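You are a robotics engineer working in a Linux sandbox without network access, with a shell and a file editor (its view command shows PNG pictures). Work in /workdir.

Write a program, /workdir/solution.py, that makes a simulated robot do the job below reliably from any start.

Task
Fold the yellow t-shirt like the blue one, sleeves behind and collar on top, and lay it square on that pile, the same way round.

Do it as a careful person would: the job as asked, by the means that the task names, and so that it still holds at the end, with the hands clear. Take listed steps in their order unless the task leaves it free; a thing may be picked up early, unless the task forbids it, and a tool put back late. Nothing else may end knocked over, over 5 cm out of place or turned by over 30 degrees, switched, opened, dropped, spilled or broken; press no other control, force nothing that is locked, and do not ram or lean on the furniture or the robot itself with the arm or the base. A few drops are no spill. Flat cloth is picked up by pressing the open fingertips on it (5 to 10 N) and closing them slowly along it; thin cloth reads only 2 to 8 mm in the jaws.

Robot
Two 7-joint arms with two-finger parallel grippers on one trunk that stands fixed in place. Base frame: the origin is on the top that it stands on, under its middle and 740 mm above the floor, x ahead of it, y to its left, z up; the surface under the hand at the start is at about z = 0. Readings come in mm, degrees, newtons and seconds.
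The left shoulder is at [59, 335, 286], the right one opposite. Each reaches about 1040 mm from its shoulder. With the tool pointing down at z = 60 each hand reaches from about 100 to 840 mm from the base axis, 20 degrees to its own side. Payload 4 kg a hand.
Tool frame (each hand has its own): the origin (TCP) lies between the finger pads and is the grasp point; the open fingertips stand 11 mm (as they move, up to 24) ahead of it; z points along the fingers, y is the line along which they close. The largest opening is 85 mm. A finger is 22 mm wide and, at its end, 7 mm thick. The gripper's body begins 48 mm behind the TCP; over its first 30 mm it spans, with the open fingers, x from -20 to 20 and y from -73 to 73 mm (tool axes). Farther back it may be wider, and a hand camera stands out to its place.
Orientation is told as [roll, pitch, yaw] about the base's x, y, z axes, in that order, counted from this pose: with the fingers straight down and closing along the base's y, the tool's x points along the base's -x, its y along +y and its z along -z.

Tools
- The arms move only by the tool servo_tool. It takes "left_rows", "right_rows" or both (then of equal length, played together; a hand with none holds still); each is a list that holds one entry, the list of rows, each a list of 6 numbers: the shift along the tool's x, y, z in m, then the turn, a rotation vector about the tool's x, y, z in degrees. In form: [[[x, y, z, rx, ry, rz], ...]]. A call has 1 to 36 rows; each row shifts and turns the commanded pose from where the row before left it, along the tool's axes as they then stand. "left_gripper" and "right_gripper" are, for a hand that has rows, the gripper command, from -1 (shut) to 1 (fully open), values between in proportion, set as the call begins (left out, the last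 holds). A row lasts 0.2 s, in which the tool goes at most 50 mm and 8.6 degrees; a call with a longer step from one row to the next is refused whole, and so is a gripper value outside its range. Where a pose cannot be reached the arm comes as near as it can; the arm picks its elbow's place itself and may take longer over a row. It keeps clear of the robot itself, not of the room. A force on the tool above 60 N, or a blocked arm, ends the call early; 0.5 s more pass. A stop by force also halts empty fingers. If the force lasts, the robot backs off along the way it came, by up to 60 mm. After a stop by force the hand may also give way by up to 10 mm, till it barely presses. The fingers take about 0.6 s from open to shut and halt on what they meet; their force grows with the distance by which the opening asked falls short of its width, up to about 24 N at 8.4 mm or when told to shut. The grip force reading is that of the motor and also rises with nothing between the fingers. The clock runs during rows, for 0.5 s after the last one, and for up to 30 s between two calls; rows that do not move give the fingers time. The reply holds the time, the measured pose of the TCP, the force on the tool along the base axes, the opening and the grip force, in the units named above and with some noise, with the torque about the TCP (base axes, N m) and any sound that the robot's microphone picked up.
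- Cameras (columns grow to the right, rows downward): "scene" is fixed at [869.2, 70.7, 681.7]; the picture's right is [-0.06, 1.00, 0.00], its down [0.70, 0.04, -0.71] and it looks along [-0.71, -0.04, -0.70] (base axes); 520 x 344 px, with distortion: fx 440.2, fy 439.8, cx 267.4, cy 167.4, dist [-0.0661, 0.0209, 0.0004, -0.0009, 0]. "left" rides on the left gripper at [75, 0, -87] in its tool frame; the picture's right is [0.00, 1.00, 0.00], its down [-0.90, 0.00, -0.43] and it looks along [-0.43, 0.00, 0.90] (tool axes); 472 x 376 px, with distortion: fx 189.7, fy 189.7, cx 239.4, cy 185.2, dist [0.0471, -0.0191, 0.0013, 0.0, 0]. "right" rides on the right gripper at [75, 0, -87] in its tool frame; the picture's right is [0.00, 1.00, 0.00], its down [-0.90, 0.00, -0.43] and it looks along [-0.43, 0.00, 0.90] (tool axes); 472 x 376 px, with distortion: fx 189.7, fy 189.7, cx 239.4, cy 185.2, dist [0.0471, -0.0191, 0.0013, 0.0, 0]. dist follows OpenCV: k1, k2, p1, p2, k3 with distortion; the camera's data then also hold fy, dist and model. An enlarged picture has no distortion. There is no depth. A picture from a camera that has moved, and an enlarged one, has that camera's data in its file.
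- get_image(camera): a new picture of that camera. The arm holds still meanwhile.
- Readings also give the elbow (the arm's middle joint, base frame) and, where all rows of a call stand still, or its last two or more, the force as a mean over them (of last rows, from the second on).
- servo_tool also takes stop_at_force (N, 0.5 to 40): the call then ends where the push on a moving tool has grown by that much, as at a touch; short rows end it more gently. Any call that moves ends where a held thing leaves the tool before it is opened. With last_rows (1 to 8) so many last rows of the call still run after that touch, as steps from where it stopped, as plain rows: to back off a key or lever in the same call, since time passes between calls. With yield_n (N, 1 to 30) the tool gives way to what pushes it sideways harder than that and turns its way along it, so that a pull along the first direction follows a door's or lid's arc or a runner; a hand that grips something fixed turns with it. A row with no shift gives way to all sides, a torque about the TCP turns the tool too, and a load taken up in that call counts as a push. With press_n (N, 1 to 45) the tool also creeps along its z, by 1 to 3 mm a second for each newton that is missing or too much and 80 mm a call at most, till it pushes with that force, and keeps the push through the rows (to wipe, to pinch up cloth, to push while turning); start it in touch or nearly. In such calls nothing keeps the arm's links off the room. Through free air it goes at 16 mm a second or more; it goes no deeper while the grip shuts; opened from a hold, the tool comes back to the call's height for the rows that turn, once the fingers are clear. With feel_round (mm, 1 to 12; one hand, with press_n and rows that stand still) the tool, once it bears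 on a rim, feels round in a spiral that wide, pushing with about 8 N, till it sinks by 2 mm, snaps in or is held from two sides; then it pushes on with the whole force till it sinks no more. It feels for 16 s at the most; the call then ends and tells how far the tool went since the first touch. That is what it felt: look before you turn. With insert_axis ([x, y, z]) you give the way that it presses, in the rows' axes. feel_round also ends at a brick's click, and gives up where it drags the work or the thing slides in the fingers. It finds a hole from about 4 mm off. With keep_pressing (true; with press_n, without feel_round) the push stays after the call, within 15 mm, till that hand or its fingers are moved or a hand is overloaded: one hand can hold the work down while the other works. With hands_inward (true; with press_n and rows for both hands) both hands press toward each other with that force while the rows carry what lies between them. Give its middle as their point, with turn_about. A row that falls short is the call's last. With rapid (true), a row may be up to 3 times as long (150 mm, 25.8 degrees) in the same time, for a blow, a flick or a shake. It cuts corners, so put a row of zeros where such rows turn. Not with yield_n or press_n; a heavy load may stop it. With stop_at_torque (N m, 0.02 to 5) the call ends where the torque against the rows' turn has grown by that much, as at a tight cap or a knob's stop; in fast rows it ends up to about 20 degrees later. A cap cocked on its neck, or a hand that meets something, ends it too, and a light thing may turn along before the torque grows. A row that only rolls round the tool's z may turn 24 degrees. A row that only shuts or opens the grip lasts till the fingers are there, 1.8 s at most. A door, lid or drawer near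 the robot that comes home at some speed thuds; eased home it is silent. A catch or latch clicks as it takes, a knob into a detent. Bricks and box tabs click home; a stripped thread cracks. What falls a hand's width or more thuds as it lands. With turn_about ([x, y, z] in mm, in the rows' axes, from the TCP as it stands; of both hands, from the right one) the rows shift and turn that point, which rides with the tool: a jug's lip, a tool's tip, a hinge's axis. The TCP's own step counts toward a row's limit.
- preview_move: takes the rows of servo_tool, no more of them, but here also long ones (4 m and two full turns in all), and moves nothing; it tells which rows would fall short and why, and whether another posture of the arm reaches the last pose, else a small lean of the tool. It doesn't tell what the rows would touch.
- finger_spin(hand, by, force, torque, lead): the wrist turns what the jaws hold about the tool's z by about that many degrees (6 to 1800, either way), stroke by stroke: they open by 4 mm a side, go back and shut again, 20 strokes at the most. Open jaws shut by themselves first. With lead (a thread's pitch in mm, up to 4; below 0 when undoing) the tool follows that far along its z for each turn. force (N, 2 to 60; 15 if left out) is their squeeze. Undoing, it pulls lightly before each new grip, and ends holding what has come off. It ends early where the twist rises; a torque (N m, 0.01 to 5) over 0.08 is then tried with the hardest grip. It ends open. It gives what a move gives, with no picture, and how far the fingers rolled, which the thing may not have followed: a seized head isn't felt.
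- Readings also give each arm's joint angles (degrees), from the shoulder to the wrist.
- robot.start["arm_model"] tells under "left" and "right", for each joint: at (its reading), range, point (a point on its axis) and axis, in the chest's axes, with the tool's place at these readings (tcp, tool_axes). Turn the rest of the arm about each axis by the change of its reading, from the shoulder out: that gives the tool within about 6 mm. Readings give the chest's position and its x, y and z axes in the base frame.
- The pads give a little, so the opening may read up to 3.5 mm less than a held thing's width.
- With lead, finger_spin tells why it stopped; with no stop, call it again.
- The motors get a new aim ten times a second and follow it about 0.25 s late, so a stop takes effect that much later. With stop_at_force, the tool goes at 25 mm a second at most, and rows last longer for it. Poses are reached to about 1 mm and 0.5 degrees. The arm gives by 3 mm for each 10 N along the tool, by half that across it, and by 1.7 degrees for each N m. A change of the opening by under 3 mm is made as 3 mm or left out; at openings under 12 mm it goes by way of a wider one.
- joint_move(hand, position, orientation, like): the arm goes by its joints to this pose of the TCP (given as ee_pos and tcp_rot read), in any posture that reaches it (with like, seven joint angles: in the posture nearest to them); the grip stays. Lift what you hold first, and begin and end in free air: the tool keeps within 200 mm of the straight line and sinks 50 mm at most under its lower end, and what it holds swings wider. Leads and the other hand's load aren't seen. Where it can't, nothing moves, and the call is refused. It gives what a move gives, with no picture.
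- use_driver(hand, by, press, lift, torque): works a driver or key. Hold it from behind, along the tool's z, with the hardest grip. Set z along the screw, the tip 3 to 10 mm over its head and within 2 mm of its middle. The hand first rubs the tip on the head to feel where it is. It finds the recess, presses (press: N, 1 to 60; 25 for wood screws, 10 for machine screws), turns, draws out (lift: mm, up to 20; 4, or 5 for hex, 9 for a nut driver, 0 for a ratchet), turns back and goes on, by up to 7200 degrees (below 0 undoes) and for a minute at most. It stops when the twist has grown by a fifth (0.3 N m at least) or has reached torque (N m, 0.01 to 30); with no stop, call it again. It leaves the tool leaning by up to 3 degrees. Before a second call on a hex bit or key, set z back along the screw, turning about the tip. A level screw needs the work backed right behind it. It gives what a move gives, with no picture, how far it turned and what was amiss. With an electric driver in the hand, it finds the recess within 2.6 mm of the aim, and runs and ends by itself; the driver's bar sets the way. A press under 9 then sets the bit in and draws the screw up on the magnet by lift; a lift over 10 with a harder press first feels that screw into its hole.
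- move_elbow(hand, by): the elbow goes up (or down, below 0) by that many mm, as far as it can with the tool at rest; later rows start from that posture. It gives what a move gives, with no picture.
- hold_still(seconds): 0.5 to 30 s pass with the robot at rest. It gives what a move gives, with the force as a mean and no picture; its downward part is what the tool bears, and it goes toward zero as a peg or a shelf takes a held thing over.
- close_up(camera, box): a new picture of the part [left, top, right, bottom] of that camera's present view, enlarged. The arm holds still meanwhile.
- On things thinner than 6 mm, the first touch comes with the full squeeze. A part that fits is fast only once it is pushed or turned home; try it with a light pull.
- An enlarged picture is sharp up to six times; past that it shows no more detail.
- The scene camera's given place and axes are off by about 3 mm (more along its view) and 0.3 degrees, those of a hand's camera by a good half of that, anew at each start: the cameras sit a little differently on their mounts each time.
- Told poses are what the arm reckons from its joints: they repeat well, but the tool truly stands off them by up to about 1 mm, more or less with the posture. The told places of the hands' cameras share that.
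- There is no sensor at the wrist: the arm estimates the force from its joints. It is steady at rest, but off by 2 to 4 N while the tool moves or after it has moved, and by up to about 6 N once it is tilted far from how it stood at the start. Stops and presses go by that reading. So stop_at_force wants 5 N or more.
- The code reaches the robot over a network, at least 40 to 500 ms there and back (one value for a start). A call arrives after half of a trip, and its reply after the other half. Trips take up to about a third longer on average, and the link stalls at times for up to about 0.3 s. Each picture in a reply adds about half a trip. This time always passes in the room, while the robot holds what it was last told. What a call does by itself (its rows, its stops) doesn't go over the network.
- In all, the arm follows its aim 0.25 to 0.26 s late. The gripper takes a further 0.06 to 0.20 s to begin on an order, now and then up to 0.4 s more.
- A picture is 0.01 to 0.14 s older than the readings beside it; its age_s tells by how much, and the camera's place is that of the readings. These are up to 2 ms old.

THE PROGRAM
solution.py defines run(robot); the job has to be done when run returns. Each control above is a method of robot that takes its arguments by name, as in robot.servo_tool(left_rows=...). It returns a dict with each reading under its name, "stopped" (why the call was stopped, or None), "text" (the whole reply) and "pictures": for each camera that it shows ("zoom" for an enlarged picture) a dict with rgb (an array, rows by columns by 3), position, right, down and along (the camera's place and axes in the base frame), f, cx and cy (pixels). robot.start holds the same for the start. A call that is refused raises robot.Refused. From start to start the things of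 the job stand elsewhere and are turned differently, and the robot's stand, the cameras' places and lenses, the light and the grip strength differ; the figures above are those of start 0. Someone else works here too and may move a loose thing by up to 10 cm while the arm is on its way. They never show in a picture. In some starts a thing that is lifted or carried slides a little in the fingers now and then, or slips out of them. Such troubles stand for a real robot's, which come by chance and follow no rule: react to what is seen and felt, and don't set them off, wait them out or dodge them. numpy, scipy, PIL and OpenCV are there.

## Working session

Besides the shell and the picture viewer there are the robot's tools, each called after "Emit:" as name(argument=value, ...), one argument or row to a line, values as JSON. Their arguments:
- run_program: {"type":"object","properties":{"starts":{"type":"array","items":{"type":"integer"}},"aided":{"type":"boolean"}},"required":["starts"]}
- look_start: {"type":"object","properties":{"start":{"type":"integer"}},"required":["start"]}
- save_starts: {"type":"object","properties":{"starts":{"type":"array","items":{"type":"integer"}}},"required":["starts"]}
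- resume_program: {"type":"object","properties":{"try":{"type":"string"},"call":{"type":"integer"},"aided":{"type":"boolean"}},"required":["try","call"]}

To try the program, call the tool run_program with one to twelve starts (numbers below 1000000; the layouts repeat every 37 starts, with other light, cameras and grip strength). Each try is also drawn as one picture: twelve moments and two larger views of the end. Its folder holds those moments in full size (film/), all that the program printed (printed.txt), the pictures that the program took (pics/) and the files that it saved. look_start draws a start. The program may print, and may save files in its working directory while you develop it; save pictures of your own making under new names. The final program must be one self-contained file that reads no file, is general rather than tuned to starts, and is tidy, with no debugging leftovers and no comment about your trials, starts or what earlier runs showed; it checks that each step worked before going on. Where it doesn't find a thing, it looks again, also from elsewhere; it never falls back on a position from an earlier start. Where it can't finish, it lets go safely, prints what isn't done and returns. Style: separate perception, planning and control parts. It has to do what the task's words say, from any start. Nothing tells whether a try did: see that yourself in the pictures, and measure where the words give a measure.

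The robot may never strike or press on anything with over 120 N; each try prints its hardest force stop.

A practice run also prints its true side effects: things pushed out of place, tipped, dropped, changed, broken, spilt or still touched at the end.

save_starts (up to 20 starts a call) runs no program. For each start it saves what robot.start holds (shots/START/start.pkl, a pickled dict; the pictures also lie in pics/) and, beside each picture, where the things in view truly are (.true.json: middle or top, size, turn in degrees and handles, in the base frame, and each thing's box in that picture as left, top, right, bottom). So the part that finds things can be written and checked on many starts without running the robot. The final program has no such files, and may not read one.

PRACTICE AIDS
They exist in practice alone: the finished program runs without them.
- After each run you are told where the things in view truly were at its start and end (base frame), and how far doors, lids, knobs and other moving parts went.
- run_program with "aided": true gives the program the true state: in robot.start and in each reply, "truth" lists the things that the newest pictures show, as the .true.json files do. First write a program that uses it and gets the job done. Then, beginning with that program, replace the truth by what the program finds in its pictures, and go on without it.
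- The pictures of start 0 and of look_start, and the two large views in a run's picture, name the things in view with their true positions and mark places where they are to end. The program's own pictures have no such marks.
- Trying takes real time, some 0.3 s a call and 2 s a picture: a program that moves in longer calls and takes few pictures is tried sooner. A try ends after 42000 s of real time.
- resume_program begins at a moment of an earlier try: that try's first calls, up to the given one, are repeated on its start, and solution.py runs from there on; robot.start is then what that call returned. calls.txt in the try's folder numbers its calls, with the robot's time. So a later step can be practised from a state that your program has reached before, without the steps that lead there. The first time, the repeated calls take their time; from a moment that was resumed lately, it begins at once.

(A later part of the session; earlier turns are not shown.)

```bash
cd /workdir && for r in 043 044 045 046 051 053 054; do echo == $r; OMP_NUM_THREADS=1 python3 dev/ends.py $r 2>&1 | tail -14; cp tmp/a.png tmp/ends_$r.png; done
```

```text
== 043
Traceback (most recent call last):
  File "/workdir/dev/ends.py", line 19, in <module>
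    p=load(sorted(glob.glob(d+'/pics/*zoom.png'),key=lambda f:int(f.split('/')[-1].split('_')[0]))[-1])
           ~~~~~~~~~~~~~~~~~~~~~~~~~~~~~~~~~~~~~~~~~~~~~~~~~~~~~~~~~~~~~~~~~~~~~~~~~~~~~~~~~~~~~~~^^^^
IndexError: list index out of range
== 044
Traceback (most recent call last):
  File "/workdir/dev/ends.py", line 19, in <module>
    p=load(sorted(glob.glob(d+'/pics/*zoom.png'),key=lambda f:int(f.split('/')[-1].split('_')[0]))[-1])
           ~~~~~~~~~~~~~~~~~~~~~~~~~~~~~~~~~~~~~~~~~~~~~~~~~~~~~~~~~~~~~~~~~~~~~~~~~~~~~~~~~~~~~~~^^^^
IndexError: list index out of range
== 045
Traceback (most recent call last):
  File "/workdir/dev/ends.py", line 19, in <module>
    p=load(sorted(glob.glob(d+'/pics/*zoom.png'),key=lambda f:int(f.split('/')[-1].split('_')[0]))[-1])
           ~~~~~~~~~~~~~~~~~~~~~~~~~~~~~~~~~~~~~~~~~~~~~~~~~~~~~~~~~~~~~~~~~~~~~~~~~~~~~~~~~~~~~~~^^^^
IndexError: list index out of range
== 046
Traceback (most recent call last):
  File "/workdir/dev/ends.py", line 19, in <module>
    p=load(sorted(glob.glob(d+'/pics/*zoom.png'),key=lambda f:int(f.split('/')[-1].split('_')[0]))[-1])
           ~~~~~~~~~~~~~~~~~~~~~~~~~~~~~~~~~~~~~~~~~~~~~~~~~~~~~~~~~~~~~~~~~~~~~~~~~~~~~~~~~~~~~~~^^^^
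IndexError: list index out of range
== 051
Traceback (most recent call last):
  File "/workdir/dev/ends.py", line 19, in <module>
    p=load(sorted(glob.glob(d+'/pics/*zoom.png'),key=lambda f:int(f.split('/')[-1].split('_')[0]))[-1])
           ~~~~~~~~~~~~~~~~~~~~~~~~~~~~~~~~~~~~~~~~~~~~~~~~~~~~~~~~~~~~~~~~~~~~~~~~~~~~~~~~~~~~~~~^^^^
IndexError: list index out of range
== 053
2689 L25 size [185. 223.] edges [ 1. -5.  3. -7.] turn 0 out 4 wrinkles 15
2690 L26 size [178. 232.] edges [  7. -11.  10.  -3.] turn -3 out 7 wrinkles 10
2691 L27 size [179. 222.] edges [ 3. -1.  7. -3.] turn -1 out 9 wrinkles 12
2692 L28 size [188. 229.] edges [-8. -1.  6.  6.] turn 3 out 11 wrinkles 10
2693 L29 size [166. 223.] edges [16. -6.  4. -3.] turn -3 out 6 wrinkles 5
2694 L30 size [181. 228.] edges [ 3. -5. 11.  1.] turn 5 out 5 wrinkles 8
2695 L31 size [179. 226.] edges [ -7.   1. -11.   5.] turn 2 out 4 wrinkles 63
2696 L32 size [178. 221.] edges [-2.  1. -7. -1.] turn 2 out 6 wrinkles 18
2697 L33 size [184. 221.] edges [1. 7. 6. 8.] turn 3 out 4 wrinkles 10
2698 L34 size [189. 232.] edges [ -2. -12.   6.  -0.] turn -0 out 8 wrinkles 13
2699 L35 size [169. 233.] edges [17. -1. 12. 10.] turn -4 out 9 wrinkles 8
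2700 L36 size [180. 226.] edges [ 9. -7. 12. -5.] turn 1 out 6 wrinkles 10
== 054
2664 L0 size [182. 228.] edges [ 2.  2. -1.  7.] turn 2 out 6 wrinkles 6
2665 L1 size [176. 224.] edges [-7. -6. -9.  4.] turn 7 out 6 wrinkles 5
2666 L2 size [179. 228.] edges [ 7. -3. 10.  1.] turn -2 out 7 wrinkles 4
2667 L3 size [163. 224.] edges [15. -0.  3.  3.] turn 5 out 4 wrinkles 14
2668 L4 size [181. 216.] edges [ 5.  1. 12. -5.] turn 2 out 14 wrinkles 124
2669 L5 size [186. 217.] edges [-5.  1.  1.  3.] turn 4 out 9 wrinkles 57
2670 L6 size [175. 229.] edges [  3. -12.  -1.  -5.] turn -1 out 6 wrinkles 10
2671 L7 size [172. 220.] edges [-6. -3. -5.  0.] turn 9 out 10 wrinkles 1
2672 L8 size [182. 223.] edges [ 2. -1.  2.  4.] turn 2 out 7 wrinkles 12
2673 L9 size [184. 230.] edges [-8.  3.  5. 13.] turn 2 out 10 wrinkles 14
2674 L10 size [185. 223.] edges [-2. -5.  3. -5.] turn 2 out 5 wrinkles 18
2675 L11 size [168. 219.] edges [ 9.  1. -0.  0.] turn 4 out 6 wrinkles 58
```

```bash
cd /workdir && cat src/00_head.py src/10_see.py
```

```text
"""Fold the yellow t-shirt and lay it square on the pile of folded shirts.

The shirt is spread out, laid face down, folded at both sides and in half, and
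turned over on to the pile. Every step starts from a new look at the shirt.
Lengths are in mm and angles in degrees, in the robot's base frame.
"""
from dataclasses import dataclass
from itertools import permutations

import cv2
import numpy as np
from scipy.spatial import cKDTree
from scipy.spatial.transform import Rotation

HANDS = ("left", "right")

# Half the outline of the flat shirt: (across from the middle, along from the neck).
HALF_PATTERN = np.array([(52, 0), (140, 45), (238, 102), (205, 178), (158, 178), (158, 438)], float)
PATTERN = np.vstack([HALF_PATTERN, HALF_PATTERN[::-1] * (-1, 1)])
BODY_WIDTH, BODY_LENGTH, SLEEVE_SPAN = 316.0, 438.0, 476.0
FOLDED_WIDTH, FOLDED_LENGTH = 180.0, 220.0
# The side creases run in toward the hem, which then stays hidden behind the chest: their (u, v) at both ends.
CREASE_U, CREASE_V = (95.0, 78.0), (0.0, BODY_LENGTH)
PILE_SIZE, PILE_HEIGHT = np.array([189.0, 229.0]), 42.0
CORNERS = np.array([(-1, -1), (1, -1), (1, 1), (-1, 1)]) / 2
PILE_CORNERS = CORNERS * PILE_SIZE
ROUNDING = 5.0  # a folded shirt's round edges make it look so much smaller than it is

# Where the robot stands on the table: middle and radius of its three feet.
FEET = (((59, 335), 50), ((59, -335), 50), ((0, 0), 45))


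# ================================================================ geometry

def length(v):
    return np.sqrt(np.einsum("...i,...i", v, v))[..., None]


def dot(a, b):
    return (a * b).sum(-1, keepdims=True)


def cross(a, b):
    return a[..., [1, 2, 0]] * b[..., [2, 0, 1]] - a[..., [2, 0, 1]] * b[..., [1, 2, 0]]


def unit(v):
    return v / np.maximum(length(v), 1e-9)


def distance(a, b):
    return float(np.linalg.norm(np.subtract(a, b)))


def left_of(v):
    return np.stack([-v[..., 1], v[..., 0]], -1)


def direction(angle):
    return np.stack([np.cos(np.radians(angle)), np.sin(np.radians(angle))], -1)


def bearing(v):
    return np.degrees(np.arctan2(v[..., 1], v[..., 0]))


def nearest_turn(angle, reference):
    return angle + 360 * np.round((reference - angle) / 360)


def dense(polygon, spacing):
    """Points all round a polygon."""
    return np.vstack([np.linspace(a, b, int(distance(a, b) / spacing) + 1, endpoint=False)
                      for a, b in zip(polygon, np.roll(polygon, -1, 0))])


def by_cost(entries):
    return sorted(entries, key=lambda entry: entry[0])


def mirrored(points):
    return np.vstack([points, np.array(points) * (-1, 1)]).astype(float)


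@dataclass
class Frame:
    """Axes of a shirt on the table: v runs from the neck to the hem, u across."""
    origin: np.ndarray
    angle: float

    @property
    def v(self):
        return direction(self.angle)

    @property
    def u(self):
        return left_of(self.v)

    def world(self, uv):
        return self.origin + np.asarray(uv, float) @ np.array([self.u, self.v])

    def local(self, xy):
        return (xy - self.origin) @ np.array([self.u, self.v]).T

    def moved(self, u, v, turn=0.0):
        return Frame(self.world((u, v)), self.angle + turn)


# ================================================================ perception

def project(picture, points):
    """Pixel columns and rows of points; far outside the picture where they are not in view."""
    ray = points - np.asarray(picture["position"])
    depth = ray @ np.asarray(picture["along"])
    x, y = (ray @ np.asarray(picture[axis]) / np.maximum(depth, 1) for axis in ("right", "down"))
    r2 = x * x + y * y
    k1, k2, p1, p2, k3 = picture.get("dist", (0,) * 5)
    gain = 1 + k1 * r2 + k2 * r2 ** 2 + k3 * r2 ** 3
    column = (x * gain + 2 * p1 * x * y + p2 * (r2 + 2 * x * x)) * picture["f"] + picture["cx"]
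    row = (y * gain + p1 * (r2 + 2 * y * y) + 2 * p2 * x * y) * picture.get("fy", picture["f"]) + picture["cy"]
    unseen = (depth <= 1) | (r2 > 2.8)
    return np.where(unseen, -999, column), np.where(unseen, -999, row)


def at_height(xy, height):
    return np.concatenate([xy, np.full(xy.shape[:-1] + (1,), float(height))], -1)


def spread(mask, cells):
    """The mask grown, or shrunk for a negative number, by so many cells."""
    disc = cv2.getStructuringElement(cv2.MORPH_ELLIPSE, (2 * abs(int(cells)) + 1,) * 2)
    return (cv2.dilate if cells > 0 else cv2.erode)(mask.astype(np.uint8), disc) > 0


class Grid:
    """A square of the table top, cut into cells."""

    def __init__(self, centre, radius, cell):
        self.corner, self.cell = np.asarray(centre, float) - radius, cell
        steps = np.arange(int(2 * radius / cell)) * cell
        self.points = self.corner + np.stack(np.meshgrid(steps, steps), -1)

    def sample(self, picture, height):
        """The picture as seen from above on a level plane, and which cells it covers."""
        column, row = project(picture, at_height(self.points, height))
        rows, columns = picture["rgb"].shape[:2]
        seen = (column >= 1) & (column < columns - 2) & (row >= 1) & (row < picture.get("free_rows", rows) - 2)
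        rgb = cv2.remap(picture["rgb"].astype(np.float32), column.astype(np.float32), row.astype(np.float32),
                        cv2.INTER_LINEAR, borderMode=cv2.BORDER_REPLICATE)
        return rgb, seen

    def fill(self, polygon):
        mask = np.zeros(self.points.shape[:2], np.uint8)
        cells = np.round((polygon - self.corner) / self.cell * 16).astype(np.int32)
        return cv2.fillPoly(mask, [cells], 1, shift=4) > 0

    def outlines(self, mask):
        """Outlines of the patches in a mask, the largest first."""
        found = cv2.findContours(mask.astype(np.uint8), cv2.RETR_EXTERNAL, cv2.CHAIN_APPROX_NONE)[0]
        return [c[:, 0] * self.cell + self.corner for c in sorted(found, key=cv2.contourArea, reverse=True)]

    def read(self, values, xy):
        cells = np.clip(np.round((xy - self.corner) / self.cell).astype(int), 0, len(values) - 1)
        return values[cells[..., 1], cells[..., 0]]


def area(outline):
    return cv2.contourArea(outline.astype(np.float32))


def middle(outline):
    m = cv2.moments(outline.astype(np.float32))
    return np.array([m["m10"], m["m01"]]) / m["m00"] if m["m00"] else outline.mean(0)


class Colours:
    """Cloth colours in a top view, judged against the table's colour in the same view."""

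    def __init__(self, rgb, region):
        red, green, blue = np.moveaxis(np.log(cv2.GaussianBlur(rgb, (0, 0), 0.9) + 4), -1, 0)
        warmth = red - blue
        hue = (green - blue) / np.maximum(warmth, 0.3)
        lit = region & (warmth > 0.3) & (hue > 0.4) & (red > np.log(30))
        if lit.sum() < 50:
            lit = np.ones_like(region)
        wood = lit & (hue <= np.percentile(hue[lit], 25) + 0.12)
        for _ in range(2):
            wood = lit & (hue <= np.median(hue[wood]) + 0.1)
        hue = hue - np.median(hue[wood])
        self.warmth = warmth - np.median(warmth[wood])
        self.brightness = green - np.median(green[wood])
        shade = np.maximum(-0.5 - self.brightness, 0)
        self.yellow = region & (hue > 0.115 + 0.04 * shade) & (self.warmth > -0.2) & (self.brightness > -1.5)
        self.blue = region & (self.warmth < -0.75) & (self.brightness > -1.6)
        self.red = region & (red - green > np.median((red - green)[wood]) + 0.33) & (self.brightness > -1.5)


def sharp_edges(grid, details, usable, floor, standing):
    """Some (point, outward normal) of lines along which both pictures get darker toward the floor."""
    slopes = [-np.stack(np.gradient(detail)[::-1], -1)[usable] for detail in details]
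    points, lines = grid.points[usable], []
    for normal in direction(np.arange(-150, 151, 1.0)):
        steps = np.minimum(*(slope @ normal - abs(slope @ left_of(normal)) for slope in slopes))
        on_edge = steps > 0.008
        for beyond in (28, 48):
            on_edge[on_edge] = grid.read(floor, points[on_edge] + normal * beyond) | (steps[on_edge] > 0.024)
        edge = np.zeros_like(usable)
        edge[usable] = on_edge
        votes = np.histogram(points[on_edge] @ normal, 250, (0, 1000), weights=steps[on_edge])[0]
        votes = np.convolve(votes, (1, 2, 1), "same")
        for peak in np.flatnonzero((votes > 1.2) & (votes >= np.roll(votes, 1)) & (votes > np.roll(votes, -1))):
            centre = normal * (peak * 4 + 2)
            if ((standing - centre) @ normal).max() < 10:
                along = centre + left_of(normal) * np.arange(-1000, 1000, 8.0)[:, None]
                along = along[grid.read(usable, along)]
                lines.append((votes[peak], centre, normal, along, grid.read(edge, along)))
    edges = []
    for share in (0.6, 0.5, 0.4, 0.3):
        for _, centre, normal, along, on_edge in sorted(lines, key=lambda line: -line[0]):
            inside = within(edges, along, 16)
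            if (on_edge & inside).sum() >= 7 / share and on_edge[inside].mean() > share:
                # A dark streak in the wood has more of the table beyond it.
                beyond = along[on_edge & inside, None] + normal * np.arange(18, 61, 4.0)[:, None]
                if grid.read(floor & usable, beyond).sum() > grid.read(usable, beyond).sum() / 4:
                    edges.append((centre, normal))
    return edges


def faint_edge(points, floor, standing, least, loss):
    """A (point, outward normal) of the line that cuts off the most floor and the least table, or None.

    A cell of floor gains one and a cell of table costs the loss; the line has to gain the least.
    """
    best, edge = least, None
    for normal in direction(np.arange(-150, 151, 2.0)):
        gains = np.histogram(points @ normal, 250, (0, 1000), weights=np.where(floor, 1.0, -loss))[0]
        gains = np.cumsum(gains[::-1])[::-1] * (np.arange(250) * 4 > (standing @ normal).max())
        if gains.max() > best:
            best, edge = gains.max(), (normal * (gains.argmax() * 4 + 10), normal)
    return edge


def within(edges, points, margin=0):
    inside = np.ones(points.shape[:-1], bool)
    for centre, normal in edges:
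        inside &= (points - centre) @ normal < -margin
    return inside


def find_table(pictures, pile_corners):
    """The convex outline of the table ahead of the robot, or None.

    Seen from above on the table's plane, two pictures from different places
    agree on the table and on its edges, but not on the floor beyond them.
    """
    grid = Grid((350, 0), 850, 4.0)
    details, darks = [], []
    usable = grid.points[..., 0] > 40
    for picture in pictures:
        rgb, seen = grid.sample(picture, 0)
        level = np.log(rgb[..., 0] + rgb[..., 1] + 16)
        details.append(cv2.GaussianBlur(level, (0, 0), 1.2) - cv2.GaussianBlur(level, (0, 0), 5))
        colours = Colours(rgb, seen & (length(grid.points - (300, 0))[..., 0] < 300))
        cloth = colours.yellow | spread(grid.fill(pile_corners), 3)
        darks.append(colours.brightness < -1)
        usable &= spread(seen, -3) & ~spread(spread(cloth, -8), 12)
    floor = (cv2.GaussianBlur(abs(details[0] - details[1]), (0, 0), 2) > 0.035) | darks[0] & darks[1]
    standing = np.vstack([pile_corners, [foot for foot, _ in FEET]])
    edges = sharp_edges(grid, details, usable, floor, standing)
    ahead = usable & (abs(grid.points[..., 1]) < 600) & (grid.points[..., 0] > 250)
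    for region, least, loss in ((ahead, 1200, 1), (ahead, 1200, 1), (usable, 300, 5)):
        inside = region & within(edges, grid.points, 45)
        edges += filter(None, [faint_edge(grid.points[inside], floor[inside], standing, least, loss)])
    polygon = np.array([(-40, -600), (1000, -600), (1000, 600), (-40, 600)], np.float32)
    for centre, normal in edges:
        sheet = centre + np.array([(0, -3000), (0, 3000), (-3000, 3000), (-3000, -3000)]) @ [normal, left_of(normal)]
        polygon = cv2.intersectConvexConvex(polygon, sheet.astype(np.float32))[1][:, 0]
    return polygon.astype(float) if edges else None


def find_patches(pictures, colour, table=None):
    """Rough places of yellow or blue cloth, the likeliest first."""
    grid = Grid((200, 0), 900, 4.0)
    region = length(grid.points - (100, 0))[..., 0] < 850
    if table is not None:
        region &= spread(grid.fill(table), 10)
    for foot, radius in FEET:
        region &= length(grid.points - foot)[..., 0] > radius
    patches = []
    for picture in pictures:
        rgb, seen = grid.sample(picture, 35)
        colours = Colours(rgb, seen & region)
        mask = getattr(colours, colour) & (colours.brightness > (-0.3 if colour == "yellow" else -1.2))
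        if colour == "blue":
            mask &= np.log((rgb[..., 2] + 4) / (rgb[..., 0] + 4)) > -0.1
        for patch in grid.outlines(spread(spread(spread(mask, 2), -9), 7))[:3]:
            if area(patch) > 6000:
                patches.append((middle(patch), min(area(patch), 40000)))
    support = [sum(size for other, size in patches if distance(place, other) < 90) + own / 10 for place, own in patches]
    places = []
    for i in np.argsort(support)[::-1]:
        if all(distance(patches[i][0], place) > 120 for place in places):
            places.append(patches[i][0])
    return places


@dataclass
class Shirt:
    """The yellow shirt as one picture shows it."""
    outline: np.ndarray
    whole: bool  # none of it is out of view
    print_area: float  # of the red part of its chest print
    print_place: np.ndarray
    blue: np.ndarray  # points round it where the blue shirt shows
    wrinkles: np.ndarray  # points on it that lie in thin shadows

    @property
    def face_up(self):
        return self.print_area > 150


def see_shirt(picture, centre, radius, height=3.0, table=None):
    grid = Grid(centre, radius + 90, 1.5)
    rgb, seen = grid.sample(picture, height)
    colours = Colours(rgb, seen if table is None else seen & spread(grid.fill(table), 8))
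    outlines = grid.outlines(spread(spread(spread(colours.yellow, -1), 3), -2))
    if not outlines or area(outlines[0]) < 5000:
        return None
    outline = outlines[0]
    inner = spread(grid.fill(cv2.convexHull(outline.astype(np.float32))[:, 0]), -3) & spread(grid.fill(outline), 14)
    printed = spread(spread(inner & colours.red, -1), 1)
    shade = cv2.morphologyEx(colours.brightness, cv2.MORPH_BLACKHAT, np.ones((11, 11), np.uint8))
    plain = spread(grid.fill(outline), -12) & ~spread(spread(printed | (colours.warmth < -0.4), -1), 6)
    seen[[0, -1]] = seen[:, [0, -1]] = False
    return Shirt(outline, grid.read(spread(seen, -3), outline).all(), printed.sum() * grid.cell ** 2,
                 grid.points[printed].mean(0) if printed.any() else middle(outline),
                 grid.points[spread(colours.blue & (colours.brightness > -1) & ~inner, -5) & spread(inner, 45)],
                 grid.points[plain & (shade > 0.2)])


def fit_rectangle(outline, guess=None):
    """A frame at the middle of the rectangle that most of the outline keeps to, and its size (across, along).

    The frame is turned like the guess, or else has v along the longer side.
    """
    centre, size, angle = cv2.minAreaRect(outline.astype(np.float32))
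    angle += 90 * (round((guess.angle - angle) / 90) if guess else size[0] < size[1])
    fits = []
    for frame in (Frame(np.array(centre), angle + turn) for turn in np.arange(-10, 10.1, 0.5)):
        u, v = frame.local(outline).T
        flanks = [u[(abs(v) < 0.36 * np.ptp(v)) & (u * sign > 0)] for sign in (-1, 1)]
        ends = [v[(abs(u) < 0.35 * np.ptp(u)) & (v * sign > 0)] for sign in (-1, 1)]
        if min(map(len, flanks + ends)) > 10:
            misfit = sum(np.minimum((edge - np.median(edge)) ** 2, 49).mean() for edge in flanks + ends)
            edges = np.array([[np.median(flank) for flank in flanks],
                              [np.percentile(ends[0], 15), np.percentile(ends[1], 85)]])
            fits.append((misfit, frame.moved(*edges.mean(1)), np.ptp(edges, axis=1)))
    return min(fits, key=lambda fit: fit[0])[1:] if fits else (Frame(np.array(centre), angle), np.ones(2))


def see_pile(picture, centre, radius):
    """The frame of the pile's top shirt, its origin in the middle and v pointing away from the collar, or None."""
    grid = Grid(centre, radius + 60, 1.5)
    rgb, seen = grid.sample(picture, PILE_HEIGHT - 3)
    colours = Colours(rgb, seen)
    outlines = grid.outlines(spread(spread(colours.blue, -2), 2))
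    if not outlines or not 0.72 < area(outlines[0]) / (FOLDED_WIDTH * FOLDED_LENGTH) < 1.2:
        return None
    frame, size = fit_rectangle(outlines[0])
    if abs(size - (FOLDED_WIDTH, FOLDED_LENGTH)).max() > 20:
        return None
    # The shoulders cut the corners of the collar end.
    u, v = frame.local(outlines[0]).T
    squareness = [sum((u * side + v * end).max() for side in (-1, 1)) for end in (-1, 1)]
    return frame.moved(0, 0, 0 if squareness[1] > squareness[0] else 180)


def depth_inside(outline, point):
    return cv2.pointPolygonTest(outline.astype(np.float32), tuple(point), True)


def inset_point(outline, tip, depth):
    """The point so far inside the cloth from a tip of its outline."""
    grid = Grid(tip, 40, 2.0)
    near = grid.fill(outline) & (length(grid.points - tip)[..., 0] < 40)
    return tip + depth * unit(grid.points[near].mean(0) - tip) if near.any() else tip


def find_tips(outline):
    """Corners that stick out of the cloth, each with the angle by which the outline turns there."""
    hull = cv2.approxPolyDP(cv2.convexHull(outline.astype(np.float32)), 9, True)[:, 0].astype(float)
    edges = unit(np.roll(hull, -1, 0) - hull)
    turns = np.degrees(np.arccos(np.clip(dot(edges, np.roll(edges, 1, 0))[:, 0], -1, 1)))
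    return hull, turns


def find_hem(outline):
    """The hem's two corners and the direction from it into the shirt, or None."""
    found = []
    for angle in range(0, 360, 10):
        frame = Frame(middle(outline), angle)
        for _ in range(2):
            u, v = frame.local(outline).T
            end = v > v.max() - 70
            corners = np.array([outline[np.argmax(np.where(end, v + side * u, -np.inf))] for side in (-1, 1)])
            frame = Frame(corners.mean(0), bearing(corners[1] - corners[0]) - 90)
        width = distance(*corners)
        u, v = frame.local(outline).T
        edge = v[(abs(u) < width / 2 - 25) & (v > -70)]
        flanks = [u[(u * side > 0) & (abs(v + 65) < 35)] * side for side in (-1, 1)]
        if abs(width - BODY_WIDTH + 12) > 32 or len(edge) < 100 or min(map(len, flanks)) < 20:
            continue
        flaws = sorted(abs(flank - width / 2).max() / 32 for flank in flanks)
        flaw = max(abs(edge).max() / 22, flaws[0], min(flaws[1], 2 * flaws[0] + abs(edge).max() / 20))
        if flaw < 1:
            found.append((flaw + min(flaws[1], 2) + abs(width - BODY_WIDTH + 6) / 30, corners, -frame.v))
    return min(found, key=lambda hem: hem[0])[1:] if found else None


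def crease(v):
    """How far from the middle a side is folded."""
    return np.interp(v, CREASE_V, CREASE_U)


def folded_pattern(sides):
    """The shirt's outline once these sides are folded over."""
    u, v = dense(PATTERN, 10).T
    return np.stack([np.where(np.isin(np.sign(u), sides), np.clip(u, -crease(v), crease(v)), u), v], -1)


def match(outline, pattern, frame):
    """The frame, from a first guess, that lays the pattern on the outline, and the offset at each pattern point."""
    points = dense(pattern, 5)
    tree = cKDTree(outline)
    frame = Frame(frame.origin + middle(outline) - middle(frame.world(pattern)), frame.angle)
    for _ in range(50):
        placed = frame.world(points)
        gaps, nearest = tree.query(placed)
        weights = 1 / (1 + (gaps / 8) ** 2)
        centre = weights @ placed / weights.sum()
        pull, arms = outline[nearest] - placed, placed - centre
        turn = np.degrees(weights @ dot(left_of(arms), pull)[:, 0] / (weights @ dot(arms, arms)[:, 0]))
        swung = Frame(centre, 0).local(frame.origin)
        frame = Frame(Frame(centre, turn).world(swung) + weights @ pull / weights.sum(), frame.angle + turn)
    uv = frame.local(outline)
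    gaps = np.concatenate([tree.query(frame.world(points))[0], cKDTree(points).query(uv)[0]])
    return frame, np.vstack([points, uv]), gaps


def fit_pattern(outline, sides, guess):
    """The shirt's frame with these sides folded, and its worst flaw as a share of what may pass.

    The tip of a sleeve that is not yet folded may be turned under: the fold takes it along.
    """
    frame, uv, gaps = match(outline, folded_pattern(sides), guess)
    on_sleeve = (abs(uv[:, 0]) > BODY_WIDTH / 2 - 12) & (uv[:, 1] < 215) & ~np.isin(np.sign(uv[:, 0]), sides)
    allowed = np.where(on_sleeve, 76 if sides else 64, 28 if sides else 24)
    return frame, max(np.percentile(gaps[~on_sleeve], 80) / (12 if sides else 10), (gaps / allowed).max())


def like_a_hem(outline, one, other):
    """Whether the outline runs straight from one tip to the other, about as far as the hem is wide."""
    gaps = cKDTree(outline).query(np.linspace(one, other, 20))[0]
    return 225 < distance(one, other) < BODY_WIDTH + 20 and gaps.max() < 14


def tip_pairs(outline, held=()):
    """Pairs of points to lift the shirt by, the best first: like a hem's corners, or else far apart.

    What hung lowest from the places just held is a corner of the shirt. Taken with the further of those places,
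    it leads in a few turns to the two sleeves, from which the hem hangs free.
    """
    tips, turns = find_tips(outline)
    points = [inset_point(outline, tip, 17) for tip in tips]
    sag = apart = np.zeros(len(tips))
    if len(held):
        apart = cKDTree(held).query(tips)[0]
        sag = apart if len(held) == 1 else abs((tips - held[0]) @ left_of(unit(held[1] - held[0])))
    opened = area(outline) > BODY_LENGTH * BODY_WIDTH / 2
    pairs = []
    for i, j in permutations(range(len(tips)), 2):
        worth = distance(tips[i], tips[j]) + 0.1 * (turns[i] + turns[j])
        if opened and min(turns[i], turns[j]) > 50 and like_a_hem(outline, tips[i], tips[j]) and not 0 < apart[i] < 60:
            worth += 2000
        elif len(held):
            worth += 3 * sag[i] + turns[i] - 3 * apart[j]
        if distance(points[i], points[j]) > 140 and (sag[i], i) > (sag[j], j):
            pairs.append((-worth, np.array([points[i], points[j]])))
    return [pair for _, pair in by_cost(pairs)]


def sleeve_tips(outline, inward, face_up):
    """Where to pinch the sleeves of a shirt that runs inward from its hem; once it hangs, its own left one first."""
    across = left_of(-inward if face_up else inward)
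    tips = [outline[np.argmax(outline @ (across * side + inward / 5))] for side in (1, -1)]
    return np.array([inset_point(outline, tip, 17) for tip in tips])


def side_points(outline, frame, side):
    """Where to pinch the sleeve and the hem corner of one side, as (distance from the middle, v)."""
    uv = frame.local(outline) * (side, 1)
    sleeve = uv[np.argmax(np.where(uv[:, 1] < 230, uv @ (1, -0.36), -np.inf))]
    return sleeve + (-15, 8), uv[np.argmax(uv @ (1, 1))] + (-8, -11)


def hem_of_strip(outline, frame):
    """Once both sides are folded: the hem's middle (u), half the distance of two hands on it, and its v.

    Last comes how far the outer layer of cloth ends short of the inner one, which shows as a step in the outline.
    """
    u, v = frame.local(outline).T
    end = u[v > v.max() - 50]
    centre, width = (end.max() + end.min()) / 2, np.ptp(end)
    hem = np.median(v[(v > v.max() - 25) & (abs(u - centre) < width / 2 - 10)])
    step = hem - max(v[(u - centre) * side > width / 2 - 6].max() for side in (-1, 1))
    return centre, width / 2 - 10, hem, min(step, 30) if step > 12 else 0


def see_folded(outline, guess):
    """The folded shirt's frame, turned like the guess, its size, and its flaws as a share of what may pass."""
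    frame, size = fit_rectangle(outline, guess)
    sticking_out = (abs(frame.local(outline)) - size / 2).max()
    off_size = abs(size + ROUNDING - PILE_SIZE).max()
    return frame, size, max(off_size / 24, sticking_out / 15, (1 - area(outline) / size.prod()) / 0.12)


def lies_as_before(picture, point, outline, height, table, pile):
    """Whether, round the point, the cloth still keeps to the outline and the pile to its place."""
    grid = Grid(point, 220, 2.5)
    near, before = length(grid.points - point)[..., 0] < 55, grid.fill(outline)
    rgb, seen = grid.sample(picture, height)
    seen &= grid.fill(table) | spread(before, 30) & (height > PILE_HEIGHT)
    colours = Colours(rgb, seen & ~spread(rgb[..., 0] > 245, 2))
    cloth = colours.yellow | colours.red | (colours.brightness > 0.4)
    changed = colours.yellow & ~spread(before, 6) | spread(before, -6) & ~spread(cloth, 3)
    changed |= colours.blue & ~spread(before, 6) & ~spread(grid.fill(pile.world(PILE_CORNERS)), 16)
    return (changed & seen & near).sum() * grid.cell ** 2 < 500
```

```bash
cd /workdir && cat src/30_moves.py src/35_choose.py
```

```text
# ================================================================ planning: moves with the cloth

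HOVER = 170.0  # height above a pinch from which the hands come down
HEM_HALF = BODY_WIDTH / 2 - 9  # half the distance of the hands on the hem
SLEEVE_HALF = SLEEVE_SPAN / 2 - 10  # the same on the sleeves, and the most on any two tips
OVERRUN = 22.0  # by so much a lay to full length drags the shirt past its mark
SHORT_RUN = 280.0  # length of a lay that only puts the shirt down between two grasps
LAID = 8.0  # height of the fingertips where a lay ends on the table
THINNEST = 0.9  # opening that tells of cloth between the shut fingers
PINCH, STRETCH, RELEASE = 2, -10, -6  # places in a move's plan: the pinch, the taut cloth, the beginning of letting go


@dataclass
class Move:
    """Pinch the cloth at the first poses of the tracks, carry it along them and let go at the last."""
    tracks: np.ndarray  # hand, step, pose
    stride: float = 45.0  # longest step in one row
    opening: float = 34.0  # of the fingers before the pinch
    thickness: float = THINNEST  # that the pinched cloth has at least
    sweep: np.ndarray = None  # stroke of the opening fingers that wipes the cloth off them
    opens_out: bool = False  # it is worth finishing even with one hand
    stretches: bool = False  # the hands pull the cloth taut before they put it down
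    stiffness: tuple = ()  # at the last steps: how far the cloth stands off for each degree that a hand leans

    def plan(self, starts=None):
        """Adds two poses that come down, unless the hands already hold the cloth, and six that let go and leave."""
        tracks = []
        for track in self.tracks:
            end = track[-1]
            if self.sweep is None:
                leave = [end - np.r_[tool_axes(end)[2] * back, 0, 0, 0] for back in (1, 3, 6, 25, 55)]
            else:
                leave = [end + np.r_[self.sweep * share, rise, 0, 0, 0]
                         for share, rise in ((0, -1), (0.05, -2), (0.4, -3), (1, -3), (1.1, 25))]
            above = np.r_[leave[-1][:2], end[2] + HOVER, end[3], end[4:] / 2]
            approach = [] if starts else [track[0] + (0, 0, rise, 0, 0, 0) for rise in (HOVER, 30)]
            tracks.append([*approach, *track, *leave, above])
        level = np.zeros(len(tracks[0]), bool)
        level[1:PINCH + 1] = not starts
        level[RELEASE - 1:-1] = self.sweep is not None
        plan = plan_tracks(np.array(tracks), level, starts)
        if self.stiffness and plan.poses:
            self.allow_for_lean(plan)
        return plan

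    def allow_for_lean(self, plan):
        """Shift the last poses so that the cloth, rather than the fingertips, comes to the planned place."""
        pinches = np.array([poses[PINCH, :2] for poses in plan.poses.values()])
        aside = (pinches - self.tracks[:, 0, :2]).mean(0) @ direction(self.tracks[0, 0, 3])
        for poses in plan.poses.values():
            laying = poses[RELEASE - len(self.stiffness):RELEASE]
            closing = left_of(direction(laying[:, 3]))
            shifts = (1.3 * aside * direction(self.tracks[0, -1, 3])
                      - closing * dot(closing, laying[:, 4:]) * np.array(self.stiffness)[:, None])
            laying[:, :2] += shifts
            poses[RELEASE:, :2] += shifts[-1]


def grip(centre, angle, half, height, lean=0.0):
    """Two hands side by side, or one for half = 0, closing along the angle and leaning back against it."""
    along, across = direction(angle), left_of(direction(angle))
    splay = 0.25 * max(110 - half, 0)
    return [[*(centre + across * side * half), height, angle + 90, *(-along * lean - across * side * splay)]
            for side in ((1, -1) if half else (0,))]


def tracks_of(grips):
    return np.swapaxes(np.array(grips, float), 0, 1)


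def turns_to(angle, start, period=360):
    """The ways to count an angle that the hands can turn to from the start."""
    options = angle + period * (np.round((start - angle) / period) + np.arange(-1, 2))
    return options[abs(options - start) <= 0.58 * period + 15]


def swing_over(start, start_angle, end, end_angle, half, height, lean=0.0):
    """Grips that carry hanging cloth from one place to another, turning it where the arms have most room."""
    turn = end_angle - start_angle
    pull = min(abs(turn) / 120 + 0.2, 0.8)
    via = (start + end) / 2 * (1 - pull) + np.array([390.0, 0]) * pull
    return [grip((1 - t) ** 2 * start + 2 * t * (1 - t) * (2 * via - (start + end) / 2) + t * t * end,
                 start_angle + turn * t, half, height, lean * t) for t in (0.25, 0.5, 0.75, 1)]


def swing_round(start, start_angle, end, end_angle, height, lean=0.0):
    """Grips of a single hand that carries hanging cloth in an arc round the column of the nearer arm."""
    column = min((shoulder[:2] for shoulder in SHOULDER.values()), key=lambda at: length([start, end] - at).sum())
    radii, bearings = length([start, end] - column)[:, 0], bearing([start, end] - column)
    bulge = 4 * max(300 - radii.mean(), 0)
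    return [grip(column + direction(bearings @ (1 - t, t)) * (radii @ (1 - t, t) + bulge * t * (1 - t)),
                 start_angle + (end_angle - start_angle) * t, 0, height, lean * t) for t in np.arange(1, 7) / 6]


def drape(frame, angle, half, hang, run, end_height=LAID):
    """Grips that lay cloth hanging so far down over a run from the frame's origin along its v."""
    steps = ((-7, hang + 17), (18, 0.1 * hang + 0.9 * run - 28), (0.59 * run, 0.49 * run), (run, end_height))
    return [grip(frame.world((0, v)), angle, half, height) for v, height in steps]


def pull_out(point, height, inward, frame):
    """Lift the shirt by one point and put it down in the frame."""
    angle = bearing(inward)
    lifted = point + inward * 60
    grips = [grip(point, angle, 0, height), grip(point, angle, 0, height + 110), grip(lifted, angle, 0, 350),
             *swing_round(lifted, angle, frame.origin, angle, BODY_LENGTH + 17)[:-1],
             *drape(frame, angle, 0, BODY_LENGTH, BODY_LENGTH + 15)]
    return Move(tracks_of(grips), stride=55, opens_out=True)


def short_lay(frame, angle, half, end_height):
    """Put down the shirt that hangs stretched between the hands."""
    return drape(frame, angle, half, SHORT_RUN + 15, SHORT_RUN, end_height)


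def spread_out(tips, frame, end_angle, end_height):
    """Lift the shirt by two tips, stretch it on the way to the first pose of a short lay, and put it down."""
    centre, angle, half = tips.mean(0), bearing(tips[0] - tips[1]) - 90, distance(*tips) / 2
    slack = min(half, SLEEVE_HALF - 40)
    grips = [grip(centre, angle, half, 0), grip(centre, angle, slack, 110), grip(centre, angle, max(slack, 125), 300),
             *swing_over(centre, angle, frame.world((0, -7)), end_angle, max(slack, 140), 380),
             *short_lay(frame, end_angle, SLEEVE_HALF, end_height)]
    return Move(tracks_of(grips), stride=55, opens_out=True, stretches=True)


def hem_lay(corners, inward, frame, end_angle, roll):
    """Lift the shirt by its hem corners and lay it out in the frame.

    Hanging sleeves droop toward the face that was underneath as they left the table, and are caught under the shirt
    if it is laid on that face. So the hem is first carried low for the length of roll, till the chest is uppermost:
    inward if the shirt lies face down, outward (below 0) if it lies face up.
    """
    centre, angle = corners.mean(0), bearing(inward)
    half, frame = distance(*corners) / 2 - 6, frame.moved(0, -OVERRUN)
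    lift = (((60, 230), (roll, 230), (roll + 10, 400)) if roll > 0 else
            ((roll / 3, 200), (roll, 270), (roll, 400)) if roll else ((110, 330),))
    lifted = centre + inward * lift[-1][0]
    grips = [grip(centre + inward * 4, angle, half, 0), grip(centre + inward * 38, angle, min(half, HEM_HALF), 100),
             *(grip(centre + inward * ahead, angle, HEM_HALF, height) for ahead, height in lift),
             *swing_over(lifted, angle, frame.world((0, -7)), end_angle, HEM_HALF, BODY_LENGTH + 27)[:-1],
             *drape(frame, end_angle, HEM_HALF, BODY_LENGTH, BODY_LENGTH)]
    return Move(tracks_of(grips), stride=55, sweep=frame.v * 30, opens_out=True)


def side_fold(frame, side, sleeve=(222, 110), corner=(148, 427)):
    """Fold one side over on to the back, by its sleeve and its hem corner, given as (distance from the middle, v)."""
    outward = frame.u * side
    tracks = []
    for u, v in (sleeve, corner):
        radius = u - crease(v) - 10.5
        turns = np.radians([0, 25, 50, 75, 100, 125, 145, 165, 180])
        tracks.append([[*frame.world((side * (u - radius * (1 - np.cos(turn))), v)),
                        0.85 * radius * np.sin(turn) + 16 * turn / np.pi, bearing(outward) + 90,
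                        *(outward * 30 * (turn / np.pi) ** 1.5)] for turn in turns])
    return Move(np.array(tracks))


def half_fold(frame, middle_u=0.0, half=CREASE_U[1] - 10, hem=BODY_LENGTH + 5, step=0.0):
    """Fold the hem up to the collar; where its layers end a step apart, the fingers take so much more."""
    start, end = hem - 6 - step / 2, 2 * (FOLDED_LENGTH + 13) - hem + 22 + step
    radius = (start - end) / 2
    return Move(tracks_of([
        grip(frame.world((middle_u * (1 - turn / np.pi), start - radius * (1 - np.cos(turn)))), frame.angle + 180, half,
             0.7 * radius * np.sin(turn) + 24 * turn / np.pi, 30 * (turn / np.pi) ** 1.5)
        for turn in np.radians(np.arange(0, 181, 20))]), stride=48, opening=34 + step)


def carry(frame, fold, bite, thickness, pile, half, hang_lean, end_lean):
    """Lift the folded shirt so far in from its fold, and lay it face up on the pile, collar first.

    The fingers have to take all layers; else the side folds open while the shirt hangs. From a single hand the
    sides droop toward the chest and may pleat it, so that hand leans far over to let them fall back.
    """
    angle, held = frame.angle + 180, fold - bite
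    end_angle, collar_end = nearest_turn(pile.angle, angle), pile.moved(0, 1 - fold / 2)
    grips = [grip(frame.world((0, held - back)), angle, half, height)
             for back, height in ((0, 1), (13, 60), (78, 180), (138, 270))]
    way = frame.world((0, held - 138)), angle, collar_end.world((0, -11)), end_angle
    if half:
        grips += swing_over(*way, half, PILE_HEIGHT + 250, hang_lean)
    else:
        grips += swing_round(*way, PILE_HEIGHT + 250) + [grip(*way[2:], 0, PILE_HEIGHT + 250, hang_lean)]
    steps = ((-11, 190 - bite), (22, 177 - bite), (102, 127 - bite), (held - 45, 60), (held - 16, 16))
    leans = hang_lean + (end_lean - hang_lean) * np.array([0, 0.1, 0.4, 0.8, 1])
    grips += [grip(collar_end.world((0, v)), end_angle, half, PILE_HEIGHT + height, lean)
              for (v, height), lean in zip(steps, leans)]
    return Move(tracks_of(grips), stride=40, opening=2 * bite + 10, thickness=thickness,
                stiffness=(0.57, 0.57, 0.55, 0.45, 0.28, 0.15))


# ================================================================ planning: where to work

@dataclass
class Choice:
    """A move with its plan, the frame in which it leaves the shirt, and a cost that counts later moves too."""
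    cost: float = np.inf
    move: Move = None
    plan: Plan = None
    frame: Frame = None

    @property
    def feasible(self):
        return self.move is not None and self.plan.cost <= FEASIBLE


def alike(frame, other):
    return distance(frame.origin, other.origin) / 60 + abs(nearest_turn(frame.angle - other.angle, 0)) / 18 < 1


class Workplace:
    """The table and the pile on it: where the shirt has room, and how to get it there."""

    def __init__(self, table, pile):
        self.table, self.shunned = table, []
        self.grid, self.coarse = Grid((350, 0), 850, 4.0), Grid((350, 0), 850, 16.0)
        self.to_edge = self.depth(self.grid.fill(table))
        self.to_feet = np.min([length(self.grid.points - foot)[..., 0] - radius for foot, radius in FEET], 0)
        spots = np.concatenate([self.coarse.points, np.zeros(self.coarse.points.shape[:2] + (4,))], -1)
        self.effort = [np.minimum(strain(hand, spots) / 25, 6) ** 1.5 for hand in HANDS]
        self.arrange(pile)

    def arrange(self, pile):
        """Plan the work round the pile."""
        to_pile = self.depth(~self.grid.fill(pile.world(PILE_CORNERS * 1.03)))
        self.pile, self.to_things = pile, np.minimum(to_pile, self.to_feet)
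        self.to_obstacles = np.minimum(np.maximum(to_pile, to_pile / 6 - 12), self.to_feet)
        self.folding_frames = self.find_folding_frames()

    def shun(self, frame):
        """Make a frame in which something went wrong, and those like it, a worse choice."""
        self.shunned.append(frame)
        self.folding_frames = by_cost((cost + 6 * alike(frame, other), other) for cost, other in self.folding_frames)

    def depth(self, mask):
        inside, outside = (cv2.distanceTransform(m.astype(np.uint8), cv2.DIST_L2, 5) for m in (mask, ~mask))
        return (inside - outside) * self.grid.cell

    def roomy(self, limit):
        """Whether the shirt can be folded somewhere at less than this cost."""
        return any(cost < limit for cost, _ in self.folding_frames)

    def gap_to_pile(self, points):
        return length(np.maximum(abs(self.pile.local(points)) - PILE_SIZE / 2, 0)).min()

    def cloth_cost(self, points, flat):
        """For cloth that only has to lie there; if need be, all but the flat part may lie over the pile.

        The last but one axis counts the points.
        """
        edge, obstacles = (self.grid.read(gaps, points).min(-1) for gaps in (self.to_edge, self.to_obstacles))
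        things = self.grid.read(self.to_things, flat).min(-1)
        return crowding(edge + 20, 45) + crowding(np.minimum(obstacles, things) + 5, 30) + np.maximum(-things - 5, 0)

    def pinch_cost(self, points):
        """For cloth that has to be pinched there."""
        return (crowding(self.grid.read(self.to_edge, points).min(-1) - 15, 35)
                + crowding(self.grid.read(self.to_things, points).min(-1) - 22, 30)
                + crowding(length(points)[..., 0].min(-1) - TRUNK_FOOT - 16, 18))

    def finger_cost(self, move):
        """How near the fingers come to the pile as they pinch and let go on the table; endless if they touch it."""
        ends = np.vstack([move.tracks[:, 0], move.tracks[:, -1]])
        if move.sweep is not None:
            ends = np.vstack([ends, move.tracks[:, -1] + np.r_[move.sweep, 0, 0, 0, 0]])
        ends = ends[ends[:, 2] < PILE_HEIGHT - 8]
        closing = left_of(direction(ends[:, 3])) * (move.opening / 2 + 8)
        fingers = np.vstack([ends[:, :2] + closing * side for side in (-1, 0, 1)])
        gap = self.gap_to_pile(fingers) - 18
        return crowding(gap, 14) if gap > 0 else np.inf

    def cheapest(self, options, limit=np.inf):
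        """The best of some (cost, move, frame), with the arms' effort added."""
        best = Choice()
        for cost, move, frame in by_cost((cost + self.finger_cost(move), move, frame) for cost, move, frame in options):
            if cost + 1 >= min(best.cost, limit):
                break
            plan = move.plan()
            if cost + plan.rating < best.cost:
                best = Choice(cost + plan.rating, move, plan, frame)
        return best

    def reach_cost(self, one, other):
        """A quick guess of how hard two hands reach these places."""
        left, right = self.effort
        read = self.coarse.read
        return np.minimum(read(left, one) + read(right, other), read(left, other) + read(right, one))

    def frames(self, lying, flat, pinched, pairs, count, angle_cost):
        """Some (cost, frame) in which a pattern has room; the best, and not too much alike."""
        x, y, angle = (a.ravel() for a in np.meshgrid(np.arange(150, 700, 12.0), np.arange(-420, 421, 12.0),
                                                      np.arange(0, 360, 5.0)))
        centres = np.stack([x, y], -1)
        roomy = np.minimum(self.grid.read(self.to_edge, centres), self.grid.read(self.to_feet, centres)) > 90
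        centres, angle = centres[roomy], angle[roomy]
        v = direction(angle)
        origins = centres - v * lying[:, 1].mean()

        def place(uv):
            return origins[:, None] + left_of(v)[:, None] * uv[:, :1] + v[:, None] * uv[:, 1:]

        room = self.cloth_cost(place(lying), place(flat)) + self.pinch_cost(place(pinched))
        cost = (room + angle_cost(angle) + length(centres - (400, 0))[:, 0] / 400
                + sum(self.reach_cost(*np.moveaxis(place(pair), 1, 0)) for pair in pairs) / len(pairs))
        found = []
        while len(found) < count and cost.size and cost.min() < 60:
            i = cost.argmin()
            found.append((room[i], Frame(origins[i], angle[i])))
            cost[length(centres - centres[i])[:, 0] / 50 + abs((angle - angle[i] + 180) % 360 - 180) / 18 < 1] = np.inf
        return found

    def find_folding_frames(self):
        """Some (cost, frame) in which the shirt can be laid, folded and taken to the pile, the best first."""
        pinched = mirrored([(222, 110), (148, 427), (148, 465), (70, 440)])
        pairs = [pinched[:2], pinched[4:6], mirrored([(67, 437)]), mirrored([(68, 210)]), mirrored([(67, 40)])]
        frames = self.frames(dense(PATTERN, 35), folded_pattern((1, -1))[::5], pinched, pairs, 40,
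                             lambda angle: np.maximum(abs((angle - self.pile.angle) % 360 - 180) - 110, 0) / 10)
        rated = []
        for cost, frame in frames:
            limit = min([known for known, _ in rated], default=np.inf) + 12
            for move in (half_fold(frame), side_fold(frame, 1), side_fold(frame, -1)):
                if cost < limit:
                    cost += move.plan().rating
            if cost < limit:
                lay = tracks_of(drape(frame.moved(0, -OVERRUN), frame.angle, HEM_HALF, BODY_LENGTH, BODY_LENGTH))
                cost += plan_tracks(lay, np.arange(4) == 3).rating
            if cost < limit:
                rated.append((cost + min(self.choose_carry(frame, self.pile).cost, 70), frame))
        return by_cost(rated)

    def spreading_frames(self):
        """Some (cost, frame) for a short lay by the sleeves; both hands reach the hem best if it faces the robot."""
        body = np.stack(np.meshgrid(np.linspace(-170, 170, 9), np.linspace(-30, SHORT_RUN, 8)), -1).reshape(-1, 2)
        hands = mirrored([(SLEEVE_HALF, SHORT_RUN)])
        pinched = np.vstack([mirrored([(155, -25), (155, 25)]), hands * (0.95, 1.1)])
        pairs = [mirrored([(SLEEVE_HALF, 0)]), hands, mirrored([(155, 0)])]
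        frames = self.frames(body, body[body[:, 1] < 70], pinched, pairs, 30,
                             lambda angle: 2 * direction(angle)[:, 0] ** 2)
        return by_cost((cost + 6 * sum(alike(frame, other) for other in self.shunned), frame) for cost, frame in frames)

    def end_height(self, frame):
        """A short lay ends above the pile where the taut cloth between the hands would push against its side."""
        taut = dense(mirrored([(SLEEVE_HALF, SHORT_RUN), (SLEEVE_HALF, SHORT_RUN - 30)])[[0, 1, 3, 2]], 10)
        return LAID if self.gap_to_pile(frame.world(taut)) > 8 else PILE_HEIGHT + 14

    def choose_spread(self, tips, period, limit=np.inf):
        """The spread after which a flat lay is easy, if any is under the limit.

        With a period of 360 the face that has the first tip on its left is laid down; with 180, either face.
        """
        best, angle = Choice(limit), bearing(tips[0] - tips[1]) - 90
        for cost, frame in self.spreading_frames() if self.pinch_cost(tips) < 5 else ():
            if best.cost < cost + 3:
                break
            choice = self.cheapest(((cost, spread_out(tips, frame, end_angle, self.end_height(frame)), frame)
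                                    for end_angle in turns_to(frame.angle, angle, period)), best.cost)
            if choice.feasible and choice.cost < best.cost:
                hem = frame.world(mirrored([(HEM_HALF + 4, 10)]))
                choice.cost += min(self.choose_flat_lay(hem, frame.v, False, best.cost - choice.cost).cost, 30)
                best = choice if choice.cost < best.cost else best
        return best

    def choose_pull(self, point, height, inward):
        return self.cheapest((cost / 4, pull_out(point, height, inward, frame), frame)
                             for cost, frame in self.folding_frames[:6])

    def choose_flat_lay(self, corners, inward, face_up, limit=np.inf):
        """The lay that leaves the shirt face down, ready to be folded."""
        rolls = ((0, -170), (1.5, -100), (4, 0)) if face_up else ((0, 380), (2, 310), (7, 0))
        least = self.folding_frames[0][0]
        return self.cheapest(((cost - least + extra, hem_lay(corners, inward, frame, end_angle, roll), frame)
                              for cost, frame in self.folding_frames[:6] for extra, roll in rolls
                              for end_angle in turns_to(frame.angle + (0 if face_up else 180), bearing(inward))), limit)

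    def choose_by_hem(self, shirt, corners, inward, lays, spreads):
        """For a shirt whose hem shows: a flat lay, or first a spread by the sleeves, after so many of each in a row.

        The spread turns the shirt face down more smoothly, moves it to a better place, and lets a pleat fall out.
        """
        face_up = shirt.face_up
        may_lay = lays < 2 and self.pinch_cost(corners + inward * 4) < 9
        lay = self.choose_flat_lay(corners, inward, face_up) if may_lay else Choice()
        limit = lay.cost + (-25 if spreads > 1 else 15 if face_up else -8)
        turn = self.choose_spread(sleeve_tips(shirt.outline, inward, face_up), 360, limit) if spreads < 4 else Choice()
        return turn if turn.feasible else lay

    def choose_side_fold(self, outline, frame, side):
        """The fold of one side; near the pile or the table's edge, the hands pinch further in from the tips."""
        sleeve, corner = side_points(outline, frame, side)
        further_in = sleeve - [(u, v) for u in (5, 15, 30, 45) for v in (0, 20, 40)][1:]
        sleeves = [sleeve] + [point for point in further_in
                              if point[0] > 168 and depth_inside(outline, frame.world(point * (side, 1))) > 7]
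        corners = [corner - shift for shift in ((0, 0), (12, 4), (0, 25))]
        return self.cheapest(
            (distance(one, sleeve) / 15 + distance(other, corner) / 8
             + crowding(self.grid.read(self.to_edge, frame.world(np.array([one, other]) * (side, 1))).min() - 10, 20),
             side_fold(frame, side, one, other), frame) for one in sleeves for other in corners)

    def choose_half_fold(self, frame, *hem):
        return self.cheapest([(0, half_fold(frame, *hem), frame)])

    def choose_carry(self, frame, pile, fold=FOLDED_LENGTH, half=68.0, bite=19.0, thickness=0.0):
        """With both hands, closer together if the pile is in the way of one; with a single hand as a last resort."""
        manners = ((0, half, 0, 45), (1, half, 35, 45), (2, half, 0, 20), (4, half, 30, 25), (6, half, -20, 0),
                   (7, half - 10, 0, 45), (10, half - 20, 0, 45), (12, half - 20, 0, 20),
                   (50, 0, 78, 45), (53, 0, 62, 45), (56, 0, 0, 45), (58, 0, 0, 20))
        return self.cheapest((cost, carry(frame, fold, bite, thickness, pile, *manner), pile)
                             for cost, *manner in manners)

    def single_pinches(self, outline):
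        """Some (point, height) at which one hand may pinch the cloth, on the table or on the pile."""
        tips = [inset_point(outline, tip, 17) for tip in find_tips(outline)[0]]
        grid = Grid(middle(outline), 300, 10.0)
        inner, deep = (grid.points[spread(grid.fill(outline), -cells)] for cells in (1, 4))
        on_pile = sorted(deep[(abs(self.pile.local(deep)) < PILE_SIZE / 2 - 25).all(-1)][::7],
                         key=lambda point: self.pile.local(point)[1])
        free = sorted((point for point in (*tips, *inner[::25]) if self.pinch_cost(point[None]) < 5),
                      key=lambda point: -distance(point, middle(outline)))
        return [(point, PILE_HEIGHT - 3) for point in on_pile[:6]] + [(point, 0) for point in free[:6]]
```

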